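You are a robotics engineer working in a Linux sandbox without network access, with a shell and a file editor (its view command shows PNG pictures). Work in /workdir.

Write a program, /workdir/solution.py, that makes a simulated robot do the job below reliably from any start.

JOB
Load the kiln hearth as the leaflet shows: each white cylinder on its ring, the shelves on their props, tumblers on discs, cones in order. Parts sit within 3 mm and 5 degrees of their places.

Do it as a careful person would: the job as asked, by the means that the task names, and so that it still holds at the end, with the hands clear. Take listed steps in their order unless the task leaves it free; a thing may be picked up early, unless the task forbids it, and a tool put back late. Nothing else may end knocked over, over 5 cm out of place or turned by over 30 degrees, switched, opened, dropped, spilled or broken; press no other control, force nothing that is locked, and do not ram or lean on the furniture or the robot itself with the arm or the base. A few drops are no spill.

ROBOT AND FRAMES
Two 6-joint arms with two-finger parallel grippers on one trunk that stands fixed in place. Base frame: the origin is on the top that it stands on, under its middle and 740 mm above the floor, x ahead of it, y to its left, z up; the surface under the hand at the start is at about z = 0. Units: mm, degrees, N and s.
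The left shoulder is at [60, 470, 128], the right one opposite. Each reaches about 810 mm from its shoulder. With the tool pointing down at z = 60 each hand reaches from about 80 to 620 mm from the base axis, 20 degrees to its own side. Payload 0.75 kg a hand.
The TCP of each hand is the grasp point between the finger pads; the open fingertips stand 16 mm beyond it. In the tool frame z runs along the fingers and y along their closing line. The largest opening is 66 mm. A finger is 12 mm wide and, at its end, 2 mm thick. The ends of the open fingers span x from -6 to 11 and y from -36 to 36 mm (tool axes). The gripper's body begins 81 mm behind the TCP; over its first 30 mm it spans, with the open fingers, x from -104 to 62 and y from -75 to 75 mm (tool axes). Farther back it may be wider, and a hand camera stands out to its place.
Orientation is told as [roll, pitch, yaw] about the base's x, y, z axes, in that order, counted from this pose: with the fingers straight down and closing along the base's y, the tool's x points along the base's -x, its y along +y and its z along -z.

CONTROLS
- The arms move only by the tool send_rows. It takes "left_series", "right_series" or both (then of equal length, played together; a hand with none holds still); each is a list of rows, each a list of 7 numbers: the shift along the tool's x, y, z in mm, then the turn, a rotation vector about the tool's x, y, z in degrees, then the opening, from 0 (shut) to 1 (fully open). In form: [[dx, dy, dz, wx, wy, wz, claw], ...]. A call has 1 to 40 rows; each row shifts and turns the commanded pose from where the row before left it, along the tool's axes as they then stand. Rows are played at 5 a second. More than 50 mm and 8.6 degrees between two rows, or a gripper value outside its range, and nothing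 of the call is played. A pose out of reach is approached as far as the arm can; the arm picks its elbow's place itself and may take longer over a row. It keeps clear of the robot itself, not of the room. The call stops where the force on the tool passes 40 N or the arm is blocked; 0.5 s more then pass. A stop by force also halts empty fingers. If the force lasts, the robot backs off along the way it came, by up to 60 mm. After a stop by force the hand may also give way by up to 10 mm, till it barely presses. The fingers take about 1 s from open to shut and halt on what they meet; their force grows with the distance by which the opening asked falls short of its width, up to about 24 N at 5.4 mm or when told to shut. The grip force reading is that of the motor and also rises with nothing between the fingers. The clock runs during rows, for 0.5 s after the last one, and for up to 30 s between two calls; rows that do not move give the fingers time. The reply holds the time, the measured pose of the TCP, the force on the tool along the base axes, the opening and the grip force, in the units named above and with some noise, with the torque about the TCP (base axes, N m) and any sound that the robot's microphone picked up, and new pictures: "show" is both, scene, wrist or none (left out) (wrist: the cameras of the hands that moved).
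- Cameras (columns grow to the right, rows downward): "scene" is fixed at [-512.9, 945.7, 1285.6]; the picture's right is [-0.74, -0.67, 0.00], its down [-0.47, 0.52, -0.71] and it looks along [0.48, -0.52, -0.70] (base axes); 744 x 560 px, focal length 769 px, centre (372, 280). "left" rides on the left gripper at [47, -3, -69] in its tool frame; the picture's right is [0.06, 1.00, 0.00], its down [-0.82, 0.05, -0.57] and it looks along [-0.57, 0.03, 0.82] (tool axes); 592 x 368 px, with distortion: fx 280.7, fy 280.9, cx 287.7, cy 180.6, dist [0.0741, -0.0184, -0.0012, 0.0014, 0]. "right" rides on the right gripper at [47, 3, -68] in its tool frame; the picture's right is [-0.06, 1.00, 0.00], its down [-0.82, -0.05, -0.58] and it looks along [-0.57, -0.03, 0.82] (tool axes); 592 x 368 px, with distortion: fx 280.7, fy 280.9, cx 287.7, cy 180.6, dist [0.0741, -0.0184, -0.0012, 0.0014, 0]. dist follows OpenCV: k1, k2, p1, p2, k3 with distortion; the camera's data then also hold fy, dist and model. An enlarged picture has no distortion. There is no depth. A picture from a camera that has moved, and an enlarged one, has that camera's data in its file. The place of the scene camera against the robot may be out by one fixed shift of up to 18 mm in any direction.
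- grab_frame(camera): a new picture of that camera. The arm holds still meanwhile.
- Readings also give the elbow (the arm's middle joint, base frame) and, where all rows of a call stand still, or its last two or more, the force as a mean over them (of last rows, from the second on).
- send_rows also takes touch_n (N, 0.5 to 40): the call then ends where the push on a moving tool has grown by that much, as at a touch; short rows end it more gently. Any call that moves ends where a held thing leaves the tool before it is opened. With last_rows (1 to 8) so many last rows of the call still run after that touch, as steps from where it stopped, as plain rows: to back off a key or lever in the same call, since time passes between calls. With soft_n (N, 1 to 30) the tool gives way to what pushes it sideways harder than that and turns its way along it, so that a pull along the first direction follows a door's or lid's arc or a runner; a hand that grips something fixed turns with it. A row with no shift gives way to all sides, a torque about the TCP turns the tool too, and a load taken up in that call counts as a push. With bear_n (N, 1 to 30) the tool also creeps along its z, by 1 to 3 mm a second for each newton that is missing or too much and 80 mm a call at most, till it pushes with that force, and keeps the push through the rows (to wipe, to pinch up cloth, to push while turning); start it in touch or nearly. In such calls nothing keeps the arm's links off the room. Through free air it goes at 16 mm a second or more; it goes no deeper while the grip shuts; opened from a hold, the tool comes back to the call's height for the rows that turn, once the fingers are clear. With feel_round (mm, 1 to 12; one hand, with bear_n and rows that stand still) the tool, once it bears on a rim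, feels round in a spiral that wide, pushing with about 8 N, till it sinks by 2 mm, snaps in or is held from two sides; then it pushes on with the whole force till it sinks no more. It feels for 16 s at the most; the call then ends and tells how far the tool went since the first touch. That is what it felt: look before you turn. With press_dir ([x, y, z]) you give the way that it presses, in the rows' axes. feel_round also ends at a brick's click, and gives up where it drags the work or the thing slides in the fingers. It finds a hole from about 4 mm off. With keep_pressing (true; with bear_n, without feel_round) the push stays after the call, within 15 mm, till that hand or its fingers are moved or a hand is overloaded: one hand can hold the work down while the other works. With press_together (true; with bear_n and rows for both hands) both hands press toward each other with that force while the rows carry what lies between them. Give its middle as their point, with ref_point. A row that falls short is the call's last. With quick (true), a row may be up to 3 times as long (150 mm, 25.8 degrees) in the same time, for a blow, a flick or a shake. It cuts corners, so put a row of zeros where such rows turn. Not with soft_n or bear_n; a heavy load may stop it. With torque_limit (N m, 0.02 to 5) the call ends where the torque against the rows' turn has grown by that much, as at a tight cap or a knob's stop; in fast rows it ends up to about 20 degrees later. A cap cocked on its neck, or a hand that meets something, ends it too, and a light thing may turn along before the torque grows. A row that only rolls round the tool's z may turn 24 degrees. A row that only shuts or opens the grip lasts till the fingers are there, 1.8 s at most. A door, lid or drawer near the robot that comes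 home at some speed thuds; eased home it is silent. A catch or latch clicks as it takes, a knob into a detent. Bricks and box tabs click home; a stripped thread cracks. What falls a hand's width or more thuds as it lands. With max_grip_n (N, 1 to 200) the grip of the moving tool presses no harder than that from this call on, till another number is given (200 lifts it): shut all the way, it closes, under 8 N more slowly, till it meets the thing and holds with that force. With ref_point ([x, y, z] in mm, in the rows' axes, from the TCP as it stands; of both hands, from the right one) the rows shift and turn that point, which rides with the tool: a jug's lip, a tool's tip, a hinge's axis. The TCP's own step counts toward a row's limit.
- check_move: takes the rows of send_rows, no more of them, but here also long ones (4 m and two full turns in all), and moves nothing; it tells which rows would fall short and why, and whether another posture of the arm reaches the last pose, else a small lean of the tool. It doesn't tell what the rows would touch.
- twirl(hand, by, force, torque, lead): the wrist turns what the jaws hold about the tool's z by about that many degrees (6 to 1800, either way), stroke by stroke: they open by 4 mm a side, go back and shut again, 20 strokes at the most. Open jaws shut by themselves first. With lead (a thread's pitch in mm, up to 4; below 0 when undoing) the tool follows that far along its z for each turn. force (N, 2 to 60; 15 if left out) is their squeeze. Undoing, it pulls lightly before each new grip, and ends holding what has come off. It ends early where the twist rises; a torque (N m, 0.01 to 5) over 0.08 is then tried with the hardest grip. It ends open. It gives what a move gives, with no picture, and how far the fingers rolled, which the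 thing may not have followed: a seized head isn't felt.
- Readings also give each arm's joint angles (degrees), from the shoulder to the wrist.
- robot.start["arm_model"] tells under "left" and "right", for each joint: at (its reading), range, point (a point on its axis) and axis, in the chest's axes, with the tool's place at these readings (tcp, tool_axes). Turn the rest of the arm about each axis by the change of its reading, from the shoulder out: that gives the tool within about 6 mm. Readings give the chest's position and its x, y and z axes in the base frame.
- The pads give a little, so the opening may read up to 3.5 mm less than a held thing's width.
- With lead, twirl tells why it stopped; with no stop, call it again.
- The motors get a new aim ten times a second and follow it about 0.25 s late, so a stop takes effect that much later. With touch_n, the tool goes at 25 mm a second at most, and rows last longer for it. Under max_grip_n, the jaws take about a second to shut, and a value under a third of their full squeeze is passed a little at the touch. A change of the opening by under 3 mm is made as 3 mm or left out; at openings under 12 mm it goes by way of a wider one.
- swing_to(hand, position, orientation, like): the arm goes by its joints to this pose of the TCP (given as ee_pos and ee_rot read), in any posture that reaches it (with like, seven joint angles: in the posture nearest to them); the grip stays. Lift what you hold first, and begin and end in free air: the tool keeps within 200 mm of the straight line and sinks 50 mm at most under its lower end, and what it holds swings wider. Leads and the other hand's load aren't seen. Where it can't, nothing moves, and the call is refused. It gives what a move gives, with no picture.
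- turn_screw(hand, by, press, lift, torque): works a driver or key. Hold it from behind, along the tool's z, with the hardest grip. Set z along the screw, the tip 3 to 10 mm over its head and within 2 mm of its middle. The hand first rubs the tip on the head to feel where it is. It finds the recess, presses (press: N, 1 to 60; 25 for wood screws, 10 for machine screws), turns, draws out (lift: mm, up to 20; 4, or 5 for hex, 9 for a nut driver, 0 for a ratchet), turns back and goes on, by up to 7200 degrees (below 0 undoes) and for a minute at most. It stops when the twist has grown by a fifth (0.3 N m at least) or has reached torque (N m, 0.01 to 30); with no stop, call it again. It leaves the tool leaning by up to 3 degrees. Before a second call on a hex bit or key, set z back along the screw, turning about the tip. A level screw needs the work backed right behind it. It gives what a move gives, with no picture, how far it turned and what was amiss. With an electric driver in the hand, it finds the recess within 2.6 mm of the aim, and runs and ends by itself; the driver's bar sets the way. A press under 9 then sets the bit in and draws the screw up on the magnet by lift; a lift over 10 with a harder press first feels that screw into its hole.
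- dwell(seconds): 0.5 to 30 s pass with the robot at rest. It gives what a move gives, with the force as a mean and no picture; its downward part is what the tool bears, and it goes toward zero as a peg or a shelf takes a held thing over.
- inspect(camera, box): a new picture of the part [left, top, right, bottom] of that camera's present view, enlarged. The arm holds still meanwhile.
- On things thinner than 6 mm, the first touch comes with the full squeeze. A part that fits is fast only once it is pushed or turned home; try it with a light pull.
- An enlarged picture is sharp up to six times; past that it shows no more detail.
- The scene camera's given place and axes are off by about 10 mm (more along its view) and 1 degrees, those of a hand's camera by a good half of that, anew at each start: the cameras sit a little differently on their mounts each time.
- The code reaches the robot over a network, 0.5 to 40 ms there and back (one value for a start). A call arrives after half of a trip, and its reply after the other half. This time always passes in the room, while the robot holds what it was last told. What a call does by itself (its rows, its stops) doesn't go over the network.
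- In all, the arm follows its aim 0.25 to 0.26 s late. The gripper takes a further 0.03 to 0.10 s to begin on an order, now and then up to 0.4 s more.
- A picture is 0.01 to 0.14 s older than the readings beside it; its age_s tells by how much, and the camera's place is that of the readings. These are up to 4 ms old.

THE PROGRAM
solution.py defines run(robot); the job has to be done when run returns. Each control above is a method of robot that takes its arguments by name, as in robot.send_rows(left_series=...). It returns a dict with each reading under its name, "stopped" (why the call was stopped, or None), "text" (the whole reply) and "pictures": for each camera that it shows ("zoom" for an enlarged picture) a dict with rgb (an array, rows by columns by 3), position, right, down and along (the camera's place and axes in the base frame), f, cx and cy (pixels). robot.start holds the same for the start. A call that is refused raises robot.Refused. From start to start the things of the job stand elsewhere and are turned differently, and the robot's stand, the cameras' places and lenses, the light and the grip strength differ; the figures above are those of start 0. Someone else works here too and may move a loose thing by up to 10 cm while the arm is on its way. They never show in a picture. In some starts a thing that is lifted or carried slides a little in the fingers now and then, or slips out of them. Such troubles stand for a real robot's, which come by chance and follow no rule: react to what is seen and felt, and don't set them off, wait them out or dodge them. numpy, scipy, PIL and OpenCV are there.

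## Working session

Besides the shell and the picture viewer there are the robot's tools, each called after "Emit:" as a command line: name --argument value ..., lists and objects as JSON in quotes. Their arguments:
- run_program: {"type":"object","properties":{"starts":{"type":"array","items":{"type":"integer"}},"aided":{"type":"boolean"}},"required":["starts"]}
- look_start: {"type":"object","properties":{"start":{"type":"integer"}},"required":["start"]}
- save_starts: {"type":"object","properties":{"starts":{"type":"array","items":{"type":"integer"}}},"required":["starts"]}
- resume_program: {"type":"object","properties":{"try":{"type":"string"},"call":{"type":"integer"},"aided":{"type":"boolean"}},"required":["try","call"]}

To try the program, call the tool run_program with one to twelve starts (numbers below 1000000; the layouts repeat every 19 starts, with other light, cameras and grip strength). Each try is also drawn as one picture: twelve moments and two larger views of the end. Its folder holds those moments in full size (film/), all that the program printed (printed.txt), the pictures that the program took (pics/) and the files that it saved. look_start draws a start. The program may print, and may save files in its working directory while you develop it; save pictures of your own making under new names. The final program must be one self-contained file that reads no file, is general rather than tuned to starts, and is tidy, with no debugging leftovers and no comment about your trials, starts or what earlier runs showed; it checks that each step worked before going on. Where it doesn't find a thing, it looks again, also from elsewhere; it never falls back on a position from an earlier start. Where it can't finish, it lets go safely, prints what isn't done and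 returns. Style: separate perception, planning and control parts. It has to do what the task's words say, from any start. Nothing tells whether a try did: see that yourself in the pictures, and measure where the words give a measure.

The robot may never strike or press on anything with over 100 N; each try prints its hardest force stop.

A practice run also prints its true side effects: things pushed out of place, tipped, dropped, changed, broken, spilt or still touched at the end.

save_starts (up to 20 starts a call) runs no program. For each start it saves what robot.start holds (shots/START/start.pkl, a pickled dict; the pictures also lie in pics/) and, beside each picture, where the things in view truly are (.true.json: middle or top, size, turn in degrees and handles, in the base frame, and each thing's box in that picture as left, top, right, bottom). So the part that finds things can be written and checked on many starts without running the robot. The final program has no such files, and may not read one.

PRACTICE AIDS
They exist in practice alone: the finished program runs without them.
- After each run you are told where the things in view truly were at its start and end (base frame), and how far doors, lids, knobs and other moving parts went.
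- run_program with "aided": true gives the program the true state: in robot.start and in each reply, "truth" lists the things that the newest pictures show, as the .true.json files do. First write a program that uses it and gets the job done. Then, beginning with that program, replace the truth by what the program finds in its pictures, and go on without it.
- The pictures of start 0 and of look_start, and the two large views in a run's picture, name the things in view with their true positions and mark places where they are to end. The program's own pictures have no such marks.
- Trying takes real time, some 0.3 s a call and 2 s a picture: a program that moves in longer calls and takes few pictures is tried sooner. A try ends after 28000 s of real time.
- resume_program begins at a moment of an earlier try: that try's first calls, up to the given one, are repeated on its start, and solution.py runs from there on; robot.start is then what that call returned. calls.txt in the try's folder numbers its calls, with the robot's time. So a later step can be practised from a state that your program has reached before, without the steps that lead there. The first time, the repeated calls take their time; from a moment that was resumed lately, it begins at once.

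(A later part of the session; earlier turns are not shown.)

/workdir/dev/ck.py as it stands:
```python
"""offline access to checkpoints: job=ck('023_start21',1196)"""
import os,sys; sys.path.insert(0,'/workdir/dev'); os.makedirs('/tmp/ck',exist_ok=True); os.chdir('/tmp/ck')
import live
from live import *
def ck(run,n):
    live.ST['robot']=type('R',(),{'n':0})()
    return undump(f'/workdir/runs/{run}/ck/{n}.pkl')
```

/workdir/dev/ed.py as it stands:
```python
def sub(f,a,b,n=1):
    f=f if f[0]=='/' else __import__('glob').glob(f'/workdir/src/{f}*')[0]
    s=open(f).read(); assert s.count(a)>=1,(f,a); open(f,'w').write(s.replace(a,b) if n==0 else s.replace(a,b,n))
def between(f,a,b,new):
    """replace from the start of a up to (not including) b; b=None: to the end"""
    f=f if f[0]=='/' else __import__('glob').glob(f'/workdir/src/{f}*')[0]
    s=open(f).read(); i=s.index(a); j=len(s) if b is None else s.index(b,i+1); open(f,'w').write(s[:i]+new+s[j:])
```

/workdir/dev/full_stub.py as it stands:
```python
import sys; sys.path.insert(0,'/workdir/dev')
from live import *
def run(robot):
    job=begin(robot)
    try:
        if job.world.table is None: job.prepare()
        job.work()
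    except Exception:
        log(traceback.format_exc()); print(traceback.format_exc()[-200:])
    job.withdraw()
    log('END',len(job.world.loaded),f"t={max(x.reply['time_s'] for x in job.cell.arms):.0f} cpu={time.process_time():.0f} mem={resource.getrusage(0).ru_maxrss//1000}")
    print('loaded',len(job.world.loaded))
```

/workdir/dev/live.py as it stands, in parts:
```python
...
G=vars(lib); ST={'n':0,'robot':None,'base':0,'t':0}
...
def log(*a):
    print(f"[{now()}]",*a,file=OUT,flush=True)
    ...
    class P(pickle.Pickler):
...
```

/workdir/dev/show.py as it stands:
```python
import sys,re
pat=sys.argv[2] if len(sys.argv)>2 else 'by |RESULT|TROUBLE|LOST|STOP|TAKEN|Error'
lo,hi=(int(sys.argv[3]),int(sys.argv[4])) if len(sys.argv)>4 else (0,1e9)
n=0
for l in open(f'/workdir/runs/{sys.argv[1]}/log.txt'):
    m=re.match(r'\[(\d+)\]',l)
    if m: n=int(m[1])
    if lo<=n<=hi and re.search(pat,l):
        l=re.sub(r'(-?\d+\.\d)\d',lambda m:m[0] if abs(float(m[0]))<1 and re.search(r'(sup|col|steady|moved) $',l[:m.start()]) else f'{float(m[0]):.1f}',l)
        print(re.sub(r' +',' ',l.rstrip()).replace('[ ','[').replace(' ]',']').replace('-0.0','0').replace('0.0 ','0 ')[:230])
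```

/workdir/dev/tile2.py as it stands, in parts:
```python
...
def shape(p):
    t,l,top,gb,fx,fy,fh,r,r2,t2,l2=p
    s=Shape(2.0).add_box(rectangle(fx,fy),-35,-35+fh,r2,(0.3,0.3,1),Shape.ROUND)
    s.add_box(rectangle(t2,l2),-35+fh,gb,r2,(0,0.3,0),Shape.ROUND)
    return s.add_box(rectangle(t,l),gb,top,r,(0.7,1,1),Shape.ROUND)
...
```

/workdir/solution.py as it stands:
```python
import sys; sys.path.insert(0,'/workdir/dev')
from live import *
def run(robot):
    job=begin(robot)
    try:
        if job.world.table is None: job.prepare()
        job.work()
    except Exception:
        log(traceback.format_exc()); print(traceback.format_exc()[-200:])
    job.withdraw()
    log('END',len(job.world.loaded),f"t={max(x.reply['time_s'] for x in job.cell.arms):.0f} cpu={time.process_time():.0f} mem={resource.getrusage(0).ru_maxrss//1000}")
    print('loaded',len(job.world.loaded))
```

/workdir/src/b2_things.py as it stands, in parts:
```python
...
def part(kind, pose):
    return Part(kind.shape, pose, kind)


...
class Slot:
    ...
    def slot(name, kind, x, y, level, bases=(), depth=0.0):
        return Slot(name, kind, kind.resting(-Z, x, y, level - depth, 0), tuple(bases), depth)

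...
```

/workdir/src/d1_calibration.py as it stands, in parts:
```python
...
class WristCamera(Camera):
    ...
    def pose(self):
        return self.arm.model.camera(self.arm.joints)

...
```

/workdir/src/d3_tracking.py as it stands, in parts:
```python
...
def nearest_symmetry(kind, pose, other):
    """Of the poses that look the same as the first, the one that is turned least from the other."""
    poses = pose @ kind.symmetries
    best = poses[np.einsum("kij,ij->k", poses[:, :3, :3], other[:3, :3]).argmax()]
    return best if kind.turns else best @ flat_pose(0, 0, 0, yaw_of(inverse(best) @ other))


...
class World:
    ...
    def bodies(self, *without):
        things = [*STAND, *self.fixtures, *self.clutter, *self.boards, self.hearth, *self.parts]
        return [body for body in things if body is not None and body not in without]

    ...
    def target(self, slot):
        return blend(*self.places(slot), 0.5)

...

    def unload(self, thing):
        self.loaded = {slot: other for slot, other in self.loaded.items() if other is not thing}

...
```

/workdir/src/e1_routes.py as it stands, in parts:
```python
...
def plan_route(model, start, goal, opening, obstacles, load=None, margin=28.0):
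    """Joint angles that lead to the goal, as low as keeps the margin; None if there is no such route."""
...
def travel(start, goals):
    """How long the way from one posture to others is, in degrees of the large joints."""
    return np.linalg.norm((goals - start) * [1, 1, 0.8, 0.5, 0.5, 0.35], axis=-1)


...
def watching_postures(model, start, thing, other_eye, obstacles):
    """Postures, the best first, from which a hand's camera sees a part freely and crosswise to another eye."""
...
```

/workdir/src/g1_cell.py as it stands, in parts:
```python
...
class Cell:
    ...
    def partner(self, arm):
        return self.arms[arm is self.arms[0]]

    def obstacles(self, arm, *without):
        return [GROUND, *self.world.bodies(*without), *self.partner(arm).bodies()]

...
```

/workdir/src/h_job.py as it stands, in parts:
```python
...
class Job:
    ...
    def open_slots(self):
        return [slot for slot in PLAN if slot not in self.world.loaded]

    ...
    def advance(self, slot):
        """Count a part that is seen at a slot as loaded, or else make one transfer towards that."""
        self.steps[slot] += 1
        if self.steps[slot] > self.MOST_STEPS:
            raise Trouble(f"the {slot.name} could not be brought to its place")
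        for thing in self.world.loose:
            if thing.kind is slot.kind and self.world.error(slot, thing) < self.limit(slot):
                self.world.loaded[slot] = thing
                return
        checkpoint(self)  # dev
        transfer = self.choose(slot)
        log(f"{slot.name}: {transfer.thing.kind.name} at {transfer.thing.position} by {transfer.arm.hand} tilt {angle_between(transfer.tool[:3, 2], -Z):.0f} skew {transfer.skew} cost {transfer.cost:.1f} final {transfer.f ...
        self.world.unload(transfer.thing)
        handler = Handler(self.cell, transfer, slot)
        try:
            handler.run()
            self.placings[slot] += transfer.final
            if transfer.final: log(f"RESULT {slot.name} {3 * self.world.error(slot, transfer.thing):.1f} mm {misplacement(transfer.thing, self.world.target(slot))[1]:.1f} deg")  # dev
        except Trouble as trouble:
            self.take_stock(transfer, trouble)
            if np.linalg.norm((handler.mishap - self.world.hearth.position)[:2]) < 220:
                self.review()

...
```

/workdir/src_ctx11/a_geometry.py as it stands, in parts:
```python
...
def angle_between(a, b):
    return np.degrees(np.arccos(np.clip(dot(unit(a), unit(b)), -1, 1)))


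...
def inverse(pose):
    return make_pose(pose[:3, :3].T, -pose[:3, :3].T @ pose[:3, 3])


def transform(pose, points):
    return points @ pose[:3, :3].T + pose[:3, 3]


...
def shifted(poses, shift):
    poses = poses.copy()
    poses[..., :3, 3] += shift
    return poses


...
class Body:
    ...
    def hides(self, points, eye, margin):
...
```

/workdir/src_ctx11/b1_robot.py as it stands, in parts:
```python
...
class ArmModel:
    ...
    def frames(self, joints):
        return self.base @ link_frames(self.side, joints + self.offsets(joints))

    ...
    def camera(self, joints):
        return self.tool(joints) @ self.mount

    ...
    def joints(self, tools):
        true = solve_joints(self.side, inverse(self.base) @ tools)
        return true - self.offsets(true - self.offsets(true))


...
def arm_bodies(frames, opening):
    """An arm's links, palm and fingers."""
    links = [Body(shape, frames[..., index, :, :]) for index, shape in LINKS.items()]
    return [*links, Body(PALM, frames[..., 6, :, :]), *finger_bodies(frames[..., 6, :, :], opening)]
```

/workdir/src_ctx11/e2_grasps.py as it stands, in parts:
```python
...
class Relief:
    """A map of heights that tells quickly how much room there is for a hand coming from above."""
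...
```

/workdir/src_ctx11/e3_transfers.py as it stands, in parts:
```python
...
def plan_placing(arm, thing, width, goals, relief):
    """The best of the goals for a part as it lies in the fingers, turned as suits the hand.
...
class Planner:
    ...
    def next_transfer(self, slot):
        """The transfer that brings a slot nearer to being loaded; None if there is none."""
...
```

```bash
cd /workdir/dev; python - <<'EOF'
from ed import *
sub('d3','''    def unload(self, thing):''','''    def count_loaded(self, slot, thing):
        self.loaded[slot] = thing
        if slot.kind in CONES:
            thing.pose = nearest_symmetry(thing.kind, self.target(slot), thing.pose)

    def unload(self, thing):''')
sub('h_','self.world.loaded[slot] = thing\n                return','return self.world.count_loaded(slot, thing)')
EOF
cat > w9.py <<'EOF'
from ck import *
import glob,re
G['log']=lambda *a:None
for run in sys.argv[1:]:
    txt=open(f'/workdir/runs/{run}/log.txt').read()
    for m in list(re.finditer(r'\[(\d+)\] (\w+ cone): \w+ cone at .*? by (\w+) tilt (\d+) .*?final True',txt))[:3]:
        job=ck(run,int(m[1])); cell=job.cell; slot=job.open_slots[0]; tr=job.planner.next_transfer(slot)
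        if not tr or not tr.final: continue
        arm,thing=tr.arm,tr.thing; w=cell.partner(arm)
        if travel(w.joints,PARKS).min()>8: w.joints=PARKS[0]
        arm.joints=arm.model.joints(tr.tool); rel=Relief(job.world.bodies(thing))
        goal,drop=plan_placing(arm,thing,9.8,tr.goal[None],rel); grip=inverse(thing.pose)@arm.tool
        thing.pose=shifted(goal,HOVER*Z); arm.joints=arm.model.joints(thing.pose@grip)
        j=arm.model.joints(goal@grip); obs=cell.obstacles(w,thing)+arm_bodies(arm.model.frames(j),WIDEST); eye=arm.model.camera(j)[:3,3]
        t=time.time(); P=watching_postures(w.model,w.joints,part(thing.kind,goal),eye,obs); t=time.time()-t
        if len(P):
            e=w.model.camera(P[0])[:3,3]; pts=transform(goal,thing.shape.samples[:,:3])+12*Z
            t1=time.time(); r=plan_route(w.model,w.joints,P[0],WIDEST,cell.obstacles(w)); t1=time.time()-t1
            print(run,m[1],arm.hand,len(P),f'{t:.1f}s','eye',(e-goal[:3,3]).round(),'cross',round(angle_between(e-goal[:3,3],eye-goal[:3,3])),'unseen',np.any([b.hides(pts,e,1.0) for b in obs],axis=0).mean().round(2),'route',r is not None and len(r),f'{t1:.1f}s')
        else: print(run,m[1],arm.hand,'NONE')
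EOF
timeout 550 python w9.py 034_start113 034_start100 034_start96 034_start107 033_start86 033_start91 033_start92 032_start93 032_start79 032_start80 032_start88 031_start74
```

```text
034_start113 847 right 56 0.1s eye [  0. 329. 120.] cross 78 unseen 0.0 route 3 0.0s
034_start113 886 right 59 0.1s eye [164. 285. 120.] cross 77 unseen 0.0 route 3 0.0s
034_start113 930 left 32 0.1s eye [-164. -285.  120.] cross 48 unseen 0.0 route 3 0.0s
034_start100 934 right 54 0.1s eye [-164.  285.  120.] cross 72 unseen 0.0 route 3 0.0s
034_start100 978 right 40 0.1s eye [-127.  220.   92.] cross 72 unseen 0.0 route 3 0.0s
034_start100 1019 left 25 0.1s eye [-164. -285.  120.] cross 45 unseen 0.0 route 3 0.0s
034_start96 853 right 59 0.1s eye [  0. 329. 120.] cross 82 unseen 0.0 route 3 0.0s
034_start96 897 right 21 0.1s eye [-164.  285.  120.] cross 96 unseen 0.0 route 3 0.0s
034_start96 943 right 47 0.1s eye [-164.  285.  120.] cross 61 unseen 0.0 route 3 0.0s
034_start107 795 right 43 0.1s eye [-112.  195.  268.] cross 90 unseen 0.0 route 3 0.0s
034_start107 866 right 46 0.1s eye [-127.  220.   92.] cross 72 unseen 0.0 route 3 0.0s
034_start107 908 right 41 0.1s eye [-127.  220.   92.] cross 64 unseen 0.0 route 3 0.0s
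033_start86 988 right 39 0.1s eye [-112.  195.  268.] cross 96 unseen 0.02 route 3 0.0s
033_start86 1043 right 38 0.1s eye [-112.  195.  268.] cross 93 unseen 0.0 route 3 0.0s
033_start86 1095 left 24 0.1s eye [-164. -285.  120.] cross 70 unseen 0.0 route 3 0.0s
033_start91 847 right 53 0.1s eye [ -0. 329. 120.] cross 79 unseen 0.0 route 3 0.0s
033_start91 893 right 42 0.1s eye [-164.  285.  120.] cross 72 unseen 0.01 route 3 0.0s
033_start91 934 right 33 0.1s eye [164. 285. 120.] cross 63 unseen 0.02 route 3 0.0s
033_start92 913 right 58 0.1s eye [-164.  285.  120.] cross 80 unseen 0.0 route 3 0.0s
033_start92 964 right 42 0.1s eye [127. 220.  92.] cross 69 unseen 0.0 route 3 0.0s
033_start92 1006 right 41 0.1s eye [164. 285. 120.] cross 76 unseen 0.0 route 3 0.0sTraceback (most recent call last):
  File "/workdir/dev/w9.py", line 5, in <module>
    txt=open(f'/workdir/runs/{run}/log.txt').read()
        ~~~~^^^^^^^^^^^^^^^^^^^^^^^^^^^^^^^^
FileNotFoundError: [Errno 2] No such file or directory: '/workdir/runs/032_start93/log.txt'
```

```bash
cd /workdir; python dev/build.py >/dev/null; cp dev/full_stub.py solution.py; python dev/build.py | tail -5; cp dev/full_stub.py solution.py; cat resume.txt
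```

```text
3099 lines
long lines 0
/workdir/runs/023_start24/ck/108.pkl
```

Emit:
run_program --starts '[124,113,100,63]'

```text
start 124: the program ran to its end; ended at 1187 s after 1021 calls; force stops 0; side effects: none; picture: runs/035_start124/film.png
truly, at the start (base frame, mm): kiln hearth middle [343.0, 90.0, 23.0], turned -92.0 degrees; shelf prop middle [239.0, 598.0, 38.0], turned -9.0 degrees; shelf prop middle [142.0, 357.0, 38.0], turned 80.0 degrees; shelf prop middle [296.0, 253.0, 47.0], turned -86.0 degrees; shelf prop middle [200.0, 126.0, 38.0], turned 173.0 degrees; narrow porcelain cylinder middle [300.0, -294.0, 39.0], turned -6.0 degrees; medium porcelain cylinder middle [174.0, -356.0, 27.0], turned 143.0 degrees; wide porcelain cylinder middle [414.0, -390.0, 24.0], turned -5.0 degrees; kiln shelf middle [462.0, 375.0, 22.0], turned -90.0 degrees; firing disc middle [99.0, -184.0, 4.0], turned 47.0 degrees; dipped tumbler middle [456.0, -211.0, 35.0], turned -26.0 degrees; kiln shelf middle [372.0, 375.0, 22.0], turned -90.0 degrees; firing disc middle [252.0, -385.0, 4.0], turned -86.0 degrees; dipped tumbler middle [382.0, -212.0, 35.0], turned -90.0 degrees; cone plaque middle [242.0, -137.0, 16.0], turned -90.0 degrees; witness cone middle [367.0, -59.0, 27.0], turned -176.0 degrees
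truly, at the end (base frame, mm): kiln hearth middle [343.0, 90.0, 23.0], turned -92.0 degrees; shelf prop middle [318.0, 184.0, 79.0], turned -92.0 degrees; shelf prop middle [405.0, 182.0, 79.0], turned -92.0 degrees; shelf prop middle [398.0, -6.0, 79.0], turned -92.0 degrees; shelf prop middle [313.0, -3.0, 79.0], turned -92.0 degrees; narrow porcelain cylinder middle [316.0, 130.0, 76.0], turned -37.0 degrees; medium porcelain cylinder middle [314.0, 56.0, 73.0], turned -8.0 degrees; wide porcelain cylinder middle [401.0, 88.0, 70.0], turned -93.0 degrees; kiln shelf middle [315.0, 91.0, 121.0], turned -92.0 degrees; firing disc middle [400.0, 32.0, 130.0], turned -22.0 degrees; dipped tumbler middle [403.0, 142.0, 160.0], turned -60.0 degrees; kiln shelf middle [402.0, 88.0, 121.0], turned 88.0 degrees; firing disc middle [403.0, 143.0, 130.0], turned -79.0 degrees; dipped tumbler middle [400.0, 33.0, 160.0], turned -153.0 degrees; cone plaque middle [315.0, 130.0, 133.0], turned -91.0 degrees; witness cone middle [314.0, 163.0, 161.0], turned 149.0 degrees
loaded 18

start 113: the program ran to its end; ended at 1081 s after 921 calls; force stops 0; side effects: none; picture: runs/035_start113/film.png
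truly, at the start (base frame, mm): kiln hearth middle [361.0, 38.0, 23.0], turned -88.0 degrees; shelf prop middle [288.0, 403.0, 47.0], turned 37.0 degrees; shelf prop middle [239.0, 539.0, 38.0], turned -16.0 degrees; shelf prop middle [278.0, 210.0, 47.0], turned 117.0 degrees; shelf prop middle [171.0, 288.0, 38.0], turned -133.0 degrees; narrow porcelain cylinder middle [178.0, -205.0, 30.0], turned -2.0 degrees; medium porcelain cylinder middle [254.0, -141.0, 36.0], turned -117.0 degrees; wide porcelain cylinder middle [469.0, -156.0, 33.0], turned -18.0 degrees; kiln shelf middle [462.0, 325.0, 22.0], turned -90.0 degrees; firing disc middle [75.0, -253.0, 4.0], turned -136.0 degrees; dipped tumbler middle [464.0, -259.0, 35.0], turned 118.0 degrees; kiln shelf middle [372.0, 325.0, 22.0], turned -90.0 degrees; firing disc middle [263.0, -415.0, 9.0], turned -165.0 degrees; dipped tumbler middle [382.0, -262.0, 35.0], turned -90.0 degrees; cone plaque middle [360.0, -478.0, 7.0], turned 118.0 degrees; witness cone middle [507.0, -462.0, 30.0], turned -139.0 degrees
truly, at the end (base frame, mm): kiln hearth middle [361.0, 38.0, 23.0], turned -88.0 degrees; shelf prop middle [424.0, -54.0, 79.0], turned 93.0 degrees; shelf prop middle [329.0, 130.0, 79.0], turned -87.0 degrees; shelf prop middle [338.0, -57.0, 79.0], turned -87.0 degrees; shelf prop middle [416.0, 135.0, 79.0], turned 92.0 degrees; narrow porcelain cylinder middle [332.0, 77.0, 76.0], turned -43.0 degrees; medium porcelain cylinder middle [335.0, 3.0, 73.0], turned -169.0 degrees; wide porcelain cylinder middle [420.0, 41.0, 70.0], turned -19.0 degrees; kiln shelf middle [334.0, 35.0, 121.0], turned -87.0 degrees; firing disc middle [417.0, 95.0, 130.0], turned 100.0 degrees; dipped tumbler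 middle [418.0, 95.0, 160.0], turned 111.0 degrees; kiln shelf middle [420.0, 40.0, 121.0], turned -87.0 degrees; firing disc middle [422.0, -15.0, 130.0], turned 8.0 degrees; dipped tumbler middle [422.0, -15.0, 160.0], turned -149.0 degrees; cone plaque middle [332.0, 76.0, 133.0], turned -87.0 degrees; witness cone middle [329.0, 112.0, 161.0], turned 32.0 degrees
loaded 18

start 100: the program ran to its end; ended at 876 s after 832 calls; force stops 0; side effects: none; picture: runs/035_start100/film.png
truly, at the start (base frame, mm): kiln hearth middle [340.0, 27.0, 23.0], turned -92.0 degrees; shelf prop middle [168.0, 243.0, 13.0], turned -117.0 degrees; shelf prop middle [272.0, 420.0, 47.0], turned 76.0 degrees; shelf prop middle [198.0, 537.0, 38.0], turned 162.0 degrees; shelf prop middle [298.0, 225.0, 47.0], turned 4.0 degrees; narrow porcelain cylinder middle [163.0, -167.0, 18.0], turned 88.0 degrees; medium porcelain cylinder middle [638.0, -259.0, 27.0], turned -88.0 degrees; wide porcelain cylinder middle [390.0, -154.0, 33.0], turned 0.0 degrees; kiln shelf middle [462.0, 325.0, 22.0], turned -90.0 degrees; firing disc middle [288.0, -216.0, 13.0], turned 31.0 degrees; dipped tumbler middle [567.0, -250.0, 26.0], turned -62.0 degrees; kiln shelf middle [372.0, 325.0, 22.0], turned -90.0 degrees; firing disc middle [442.0, -352.0, 13.0], turned 57.0 degrees; dipped tumbler middle [382.0, -262.0, 35.0], turned -90.0 degrees; cone plaque middle [96.0, -194.0, 7.0], turned -119.0 degrees; witness cone middle [411.0, -207.0, 39.0], turned 145.0 degrees
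truly, at the end (base frame, mm): kiln hearth middle [340.0, 27.0, 23.0], turned -92.0 degrees; shelf prop middle [401.0, 119.0, 79.0], turned 88.0 degrees; shelf prop middle [394.0, -68.0, 79.0], turned 88.0 degrees; shelf prop middle [186.0, 482.0, 27.0], turned 171.0 degrees; shelf prop middle [309.0, -66.0, 79.0], turned 88.0 degrees; narrow porcelain cylinder middle [312.0, 68.0, 76.0], turned -65.0 degrees; medium porcelain cylinder middle [310.0, -5.0, 73.0], turned -28.0 degrees; wide porcelain cylinder middle [398.0, 26.0, 70.0], turned -34.0 degrees; kiln shelf middle [462.0, 325.0, 22.0], turned -90.0 degrees; firing disc middle [288.0, -216.0, 13.0], turned 31.0 degrees; dipped tumbler middle [567.0, -250.0, 26.0], turned -62.0 degrees; kiln shelf middle [372.0, 325.0, 22.0], turned -90.0 degrees; firing disc middle [442.0, -352.0, 13.0], turned 57.0 degrees; dipped tumbler middle [382.0, -262.0, 35.0], turned -90.0 degrees; cone plaque middle [95.0, -194.0, 7.0], turned -118.0 degrees; witness cone middle [411.0, -207.0, 39.0], turned 145.0 degrees
self.choose(slot)
  File "/workdir/src/h_job.py", line 42, in choose
    raise Trouble(f"no {slot.kind.name} was found that the hands can take")
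lib.Trouble: no prop was found that the hands can take

loaded 6

start 63: the program ran to its end; ended at 1055 s after 907 calls; force stops 0; side effects: none; picture: runs/035_start63/film.png
truly, at the start (base frame, mm): kiln hearth middle [354.0, 44.0, 23.0], turned -87.0 degrees; shelf prop middle [220.0, 424.0, 47.0], turned -172.0 degrees; shelf prop middle [160.0, 278.0, 38.0], turned 140.0 degrees; shelf prop middle [177.0, 163.0, 38.0], turned -87.0 degrees; shelf prop middle [670.0, 405.0, 38.0], turned 99.0 degrees; narrow porcelain cylinder middle [634.0, -299.0, 30.0], turned 93.0 degrees; medium porcelain cylinder middle [290.0, -350.0, 36.0], turned -3.0 degrees; wide porcelain cylinder middle [368.0, -363.0, 33.0], turned -122.0 degrees; kiln shelf middle [462.0, 325.0, 22.0], turned -90.0 degrees; firing disc middle [288.0, -196.0, 13.0], turned -90.0 degrees; dipped tumbler middle [459.0, -318.0, 35.0], turned -92.0 degrees; kiln shelf middle [372.0, 325.0, 22.0], turned -90.0 degrees; firing disc middle [429.0, -150.0, 13.0], turned -43.0 degrees; dipped tumbler middle [382.0, -262.0, 35.0], turned -90.0 degrees; cone plaque middle [500.0, -482.0, 7.0], turned -28.0 degrees; witness cone middle [574.0, -313.0, 30.0], turned 2.0 degrees
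truly, at the end (base frame, mm): kiln hearth middle [354.0, 44.0, 23.0], turned -87.0 degrees; shelf prop middle [418.0, -47.0, 79.0], turned -87.0 degrees; shelf prop middle [331.0, -53.0, 79.0], turned -87.0 degrees; shelf prop middle [405.0, 141.0, 79.0], turned 93.0 degrees; shelf prop middle [320.0, 136.0, 79.0], turned -87.0 degrees; narrow porcelain cylinder middle [323.0, 81.0, 76.0], turned 142.0 degrees; medium porcelain cylinder middle [328.0, 7.0, 73.0], turned -73.0 degrees; wide porcelain cylinder middle [411.0, 48.0, 70.0], turned -178.0 degrees; kiln shelf middle [326.0, 43.0, 121.0], turned -86.0 degrees; firing disc middle [409.0, 103.0, 130.0], turned -102.0 degrees; dipped tumbler middle [408.0, 102.0, 160.0], turned -119.0 degrees; kiln shelf middle [412.0, 48.0, 121.0], turned -86.0 degrees; firing disc middle [415.0, -8.0, 130.0], turned -36.0 degrees; dipped tumbler middle [415.0, -9.0, 160.0], turned -147.0 degrees; cone plaque middle [324.0, 83.0, 133.0], turned -87.0 degrees; witness cone middle [320.0, 118.0, 161.0], turned 33.0 degrees
loaded 18
```

```bash
cd /workdir; ls; N=2200 python dev/sum.py 035_start100
```

```text
data
data_bak
dev
layouts.txt
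pics
resume.txt
runs
shots
solution.py
solution_v032.py
src
src_ctx10
src_ctx11
src_ctx6
src_ctx8
src_ctx9
start0
035_start100 |214 ncyli R10 c18 relay . |241 ncyli R40=1.1/0.0 |285 wcyli R20=1.4/0.0 |327 mcyli R20=1.1/0.0 |366 rrprop L30=0.3/0.1 |404 frprop L20=0.3/0.2 |445 rlprop L20 <455 left arm stopped: held thing left tool> |566 rlprop L37 <568 prop is not where it should be> |672 rlprop L10 c17 relay . |694 rlprop L40=0.6/0.4 <737 NOTE no transfer> <756 NOTE no transfer> <775 NOTE no transfer> <794 NOTE no transfer> <813 NOTE no transfer> !! lib.Trouble: no prop was found that the hands can take <832 END 6 t=876 cpu=152 mem=505> 
```

```bash
cd /workdir; python dev/show.py 035_start100 '.' 415 832 | cut -c1-220 | head -220
```

```text
[415] at grasp [0.2 -0.5 -0.2 -0.2 -0.1 0.1]
[416] gap 53.5 of 54.0 [0.2 -0.5 -0.1 -0.1 -0.1 0.2]
[417] closed [0.1 0 -0.2 0 0 0] sup 0.92 ev 87
[419] held steady 0.93/88 moved 0.93/88 [0 0 -0.1 -0.3 0 0]
[421] held steady 0.80/76 moved 0.87/83 [-0.1 -0. -0.1 0 0 0.0]
[424] drift [-0.3 0.7 0.9 -0.3 -0.1 0] sup 0.69 ev 435 scene [0.2 -0.3 -0.6] 0.8/202
[424] held steady 0.84/79 moved 0.88/83 [-0.1 -0. -0.1 0 0 0.0]
[424] afar [0.1 -0.3 0.3 0 -0.1 0.1] 0.9/29
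[428] drift [0.3 0.3 0.1 -0.1 0.1 0.0] sup 0.74 ev 337 scene [0.2 -0.3 -0.5] 0.8/199
[428] held steady 0.48/45 moved 0.84/80 [-0.4 0.1 0.1 0 0 0.0] TAKEN
[428] afar [0.1 -0.2 0.2 0 0 0.0] 0.7/19
[434] settled after 5 [-0.6 0.4 0.9 -0.1 0.1 -0.2]
[437] lowered [-0.7 0.3 8.7] [0.2 0.1 1.1 0 0 -0.] [-7.5 14.2 -7.7]
[440] drift [-0.3 0 0 0 0 0] sup 0.75 ev 329 scene [0.2 -0.3 -0.5] 0.8/196
[440] held steady 0.71/60 moved 0.89/75 [-0.3 0.1 0.1 -0.1 0 0.0] TAKEN
[440] afar [0 -0. -0. -0. 0 0.] 0.3/5
[440] at goal [0.4 0.1 0.8 0.1 0 -0.]
[445] drift [0.4 -0.6 -0.1 0.1 0.1 0.1] sup 0.73 ev 565 scene [0.2 -0.3 -0.6] 0.8/204
[445] sight [0.3 0 -0.5 0.1 0 -0.2] sup 0.86 ev 123
[445] RESULT front right prop 0.3 mm 0.2 deg
[445] CHECKPOINT t=490 cpu=86 mem=505
[445] rear left prop: prop at [197.6 536.6 37.5] by left tilt 20 skew 0 cost 2.4 final True to [398.8 118.4 78.5]
[447] sight [0.2 0.6 0.9 0 0. -0.3] sup 0.84 ev 54
[449] sight [-0.4 -0.1 -1.2 0 0 0.2] sup 0.89 ev 57
[449] settled after 0 [0.3 0.2 -1.1 -0.6 0.8 -0.2]
[451] sight [-0.4 0 -0.3 0 0. 0.0] sup 0.91 ev 59
[451] settled after 0 [-0.1 0 -0.9 -0.4 0.3 0.1]
[452] at grasp [0.2 0.4 0.1 0.1 -0.1 -0.1]
[453] gap 25.6 of 26.0 [0.2 0.4 0.1 0.1 -0.1 -0.1]
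[454] closed [0 -0.5 -0.1 -0.2 -0.1 0.0] sup 0.86 ev 55
[455] STOP time_s: 506.6
left_ee_pos: [202.7, 540.9, 123.2]
left_ee_rot: [-2.3, 19.5, 72.3]
left_wrist_force: [2.1, 0.3, -0.7]
left_wrist_torque: [0.1, 0, 0]
left_finger_gap: 0.0
left_gripper_force: 19.5
left_joint angles: [-41.3, -24.5, 0.0, 137.0, 12.0, 83.4, 28.3]
left_elbow: [6.9, 424.0, 426.1]
right_ee_pos: [184.9, -469.0, 287.6]
right_ee_rot: [0.1, -6.7, 0.0]
right_wrist_force: [-0.9, -0.4, -0.9]
right_wrist_torque: [0.0, 0, 0.0]
right_finger_gap: 56.5
right_gripper_force: 0.0
right_joint angles: [0.3, -46.8, 0.0, 115.5, 0.1, 104.6, 0.4]
right_elbow: [-118.1, -470.9, 377.0]
left joints allow a turn about the tool's z of: [200.0, -140.0]
chest position: [-0.1, 0, 128.0]
chest axes: [[1.0, 0.0, 0.0], [0.0, 1.0, 0.0], [0.0, 0.0, 1.0]]
stopped in row 9 (left hand): the held thing left the tool; the commanded pose is now the measured one
[455] TROUBLE the left arm stopped: stopped in row 9 (left hand): the held thing left the tool; the commanded pose is now the measured one
[456] LOST the prop slipped out
[474] found prop [404.5 408.4 48.6] tilt 23 sup 0.61 col 0.96
[566] found prop [297.4 152.2 61.5] tilt 93 sup 0.50 col 0.52
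[566] CHECKPOINT t=590 cpu=109 mem=505
[566] rear left prop: prop at [297.4 152.2 60.7] by left tilt 37 skew 0 cost 8.5 final True to [398.8 118.4 78.5]
[568] sight [-1.3 -0.4 -0.5 0.4 0.3 -5.2] sup 0.11 ev 11
[568] TROUBLE the prop is not where it should be
[569] LOST the prop is not where it should be
[588] found prop [291.5 151.1 59.3] tilt 92 sup 0.56 col 0.49
[660] found prop [185.3 482.3 26.9] tilt 90 sup 0.83 col 0.86
[672] check narrow cylinder 0.4 sup 0.67/150
[672] check wide cylinder 0.5 sup 0.73/253
[672] check medium cylinder 0.4 sup 0.73/199
[672] check rear right prop 0.1 sup 0.81/295
[672] check front right prop 0.1 sup 0.84/215
[672] CHECKPOINT t=706 cpu=130 mem=505
[672] rear left prop: prop at [166.9 243.8 13.3] by left tilt 10 skew 0 cost 16.7 final False to [160. 250. 13.]
[674] sight [-0.8 0 0 -0.2 -0.2 0.5] sup 0.90 ev 83
[676] sight [0.3 -0.3 -0.8 0.1 0 0.0] sup 0.85 ev 79
[676] settled after 0 [-0.1 0.7 -0.6 0.3 0 -0.1]
[678] sight [-0.4 0.7 -0.1 0.5 -0.1 0.1] sup 0.76 ev 71
[678] settled after 0 [0.6 -0.3 0 -0.2 0.1 -0.1]
[679] at grasp [0.7 -0.6 -0.2 0.2 -0.1 0.4]
[680] gap 53.5 of 54.0 [0.8 -0.8 -0.3 0.2 -0.2 0.3]
[681] closed [0.1 0.5 -0.3 -0.1 0. 0.] sup 0.80 ev 74
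[683] held steady 0.84/78 moved 0.86/80 [0 -0.1 0.1 0.3 0.2 0.1]
[685] held steady 0.81/75 moved 0.82/76 [0 0 0.1 0.5 0.1 0.2]
[686] held steady 0.81/76 moved 0.82/77 [0 0 0.1 0.5 0.1 0.1]
[688] held steady 0.81/76 moved 0.81/76 [-0. -0. 0 0.1 0 0.1]
[689] settled after 0 [0.2 -0.3 -0.9 0.3 0 0.1]
[690] lowered [0.2 -0.2 1.9] [0.2 -0.1 0.7 -0.2 0.1 -0.2] [-1.2 -0.2 -4.2]
[691] held steady 0.80/75 moved 0.79/74 [0 -0. 0 0.2 0 0.0]
[691] at goal [0 -0.1 0.8 -0.1 0.1 -0.1]
[694] sight [0.5 -0.9 -0.3 -0.1 0 0.1] sup 0.90 ev 83
[694] CHECKPOINT t=736 cpu=133 mem=505
[694] rear left prop: prop at [160.5 249.1 13.1] by left tilt 40 skew 0 cost 8.6 final True to [398.8 118.4 78.5]
[696] sight [-0.8 0.2 0 0.2 0 0.0] sup 0.87 ev 78
[698] sight [-0.4 0.1 -0.4 0 0.1 0.0] sup 0.84 ev 59
[699] settled after 1 [0.5 0 -0.4 -0.2 -0.1 -0.1]
[701] sight [-0.5 0 -0.3 0.1 0 0.1] sup 0.85 ev 76
[702] settled after 1 [0.6 -0.3 -0.7 -0.1 0 0.2]
[703] at grasp [-0.1 -0.5 0.7 -0.2 -0.3 -0.1]
[704] gap 53.5 of 54.0 [0 -0.5 0.8 -0.2 -0.3 -0.1]
[705] closed [-0.2 -0.5 -0.1 0.1 0 0.] sup 0.78 ev 67
[707] held steady 0.82/71 moved 0.91/79 [0 -0.1 -0.1 0.1 -0.2 0.3]
[710] held steady 0.89/78 moved 0.93/80 [0.1 -0.1 0.1 -0.2 0.1 0.2]
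[713] drift [-0.1 -0.3 -0.1 0.1 -0.1 0.1] sup 0.71 ev 339 scene [0.2 -0.5 -0.5] 0.8/482
[713] held steady 0.90/78 moved 0.93/80 [0 -0.1 0.1 -0.2 0 0.2]
[713] afar [-0.2 -0.3 0.1 0.1 -0.1 0.0] 0.8/18
[717] drift [-0.2 0.3 0.1 -0. 0 0.0] sup 0.65 ev 273 scene [0.2 -0.5 -0.5] 0.8/460
[717] held steady 0.56/49 moved 0.90/77 [-0.3 -0.3 -0.1 -0.2 0.1 0.2] TAKEN
[717] afar [-0.1 -0.4 0.2 0.1 -0.1 0.0] 0.8/16
[725] settled after 6 [-0.1 -0.1 -0.9 0.1 -0.1 -0.1]
[729] lowered [-0.1 -0.1 6.9] [0.2 -0.2 1.2 -0.1 -0.2 -0.1] [0.6 0.1 -1.5]
[732] drift [-0.2 0.3 -0.3 -0.1 0 0.1] sup 0.72 ev 285 scene [0.2 -0.5 -0.5] 0.8/461
[732] held steady 0.38/24 moved 0.90/56 [-0.4 -0.1 -0.1 -0.1 0.1 -0.1] TAKEN
[732] afar [-0.2 -0.2 0.1 0 -0.1 0.0] 0.9/18
[732] at goal [-0.1 0.2 1.4 0 -0.2 -0.2]
[737] drift [0.2 -0.4 0.5 0 0 0] sup 0.70 ev 416 scene [0.2 -0.4 -0.3] 0.8/447
[737] sight [0.4 0.5 -0.6 -0.1 0.1 -0.4] sup 0.91 ev 61
[737] RESULT rear left prop 0.6 mm 0.4 deg
[737] CHECKPOINT t=790 cpu=134 mem=505
[737] NOTE no transfer
[756] found prop [185.2 482.3 27.0] tilt 90 sup 0.88 col 0.87
[756] NOTE no transfer
[775] found prop [185.2 482.3 27.4] tilt 91 sup 0.87 col 0.87
[775] NOTE no transfer
[794] found prop [185.2 482.3 27.2] tilt 90 sup 0.86 col 0.86
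[794] NOTE no transfer
[813] found prop [185.1 482.4 27.4] tilt 90 sup 0.88 col 0.87
[813] NOTE no transfer
[832] found prop [185.1 482.4 27.6] tilt 90 sup 0.88 col 0.86
[832] Traceback (most recent call last):
 File "solution.py", line 7, in run
 job.work()
 ~~~~~~~~^^
 File "/workdir/src/h_job.py", line 90, in work
 self.advance(self.open_slots[0])
 ~~~~~~~~~~~~^^^^^^^^^^^^^^^^^^^^
 File "/workdir/src/h_job.py", line 63, in advance
 transfer = self.choose(slot)
 File "/workdir/src/h_job.py", line 42, in choose
 raise Trouble(f"no {slot.kind.name} was found that the hands can take")
lib.Trouble: no prop was found that the hands can take
[832] END 6 t=876 cpu=152 mem=505
```

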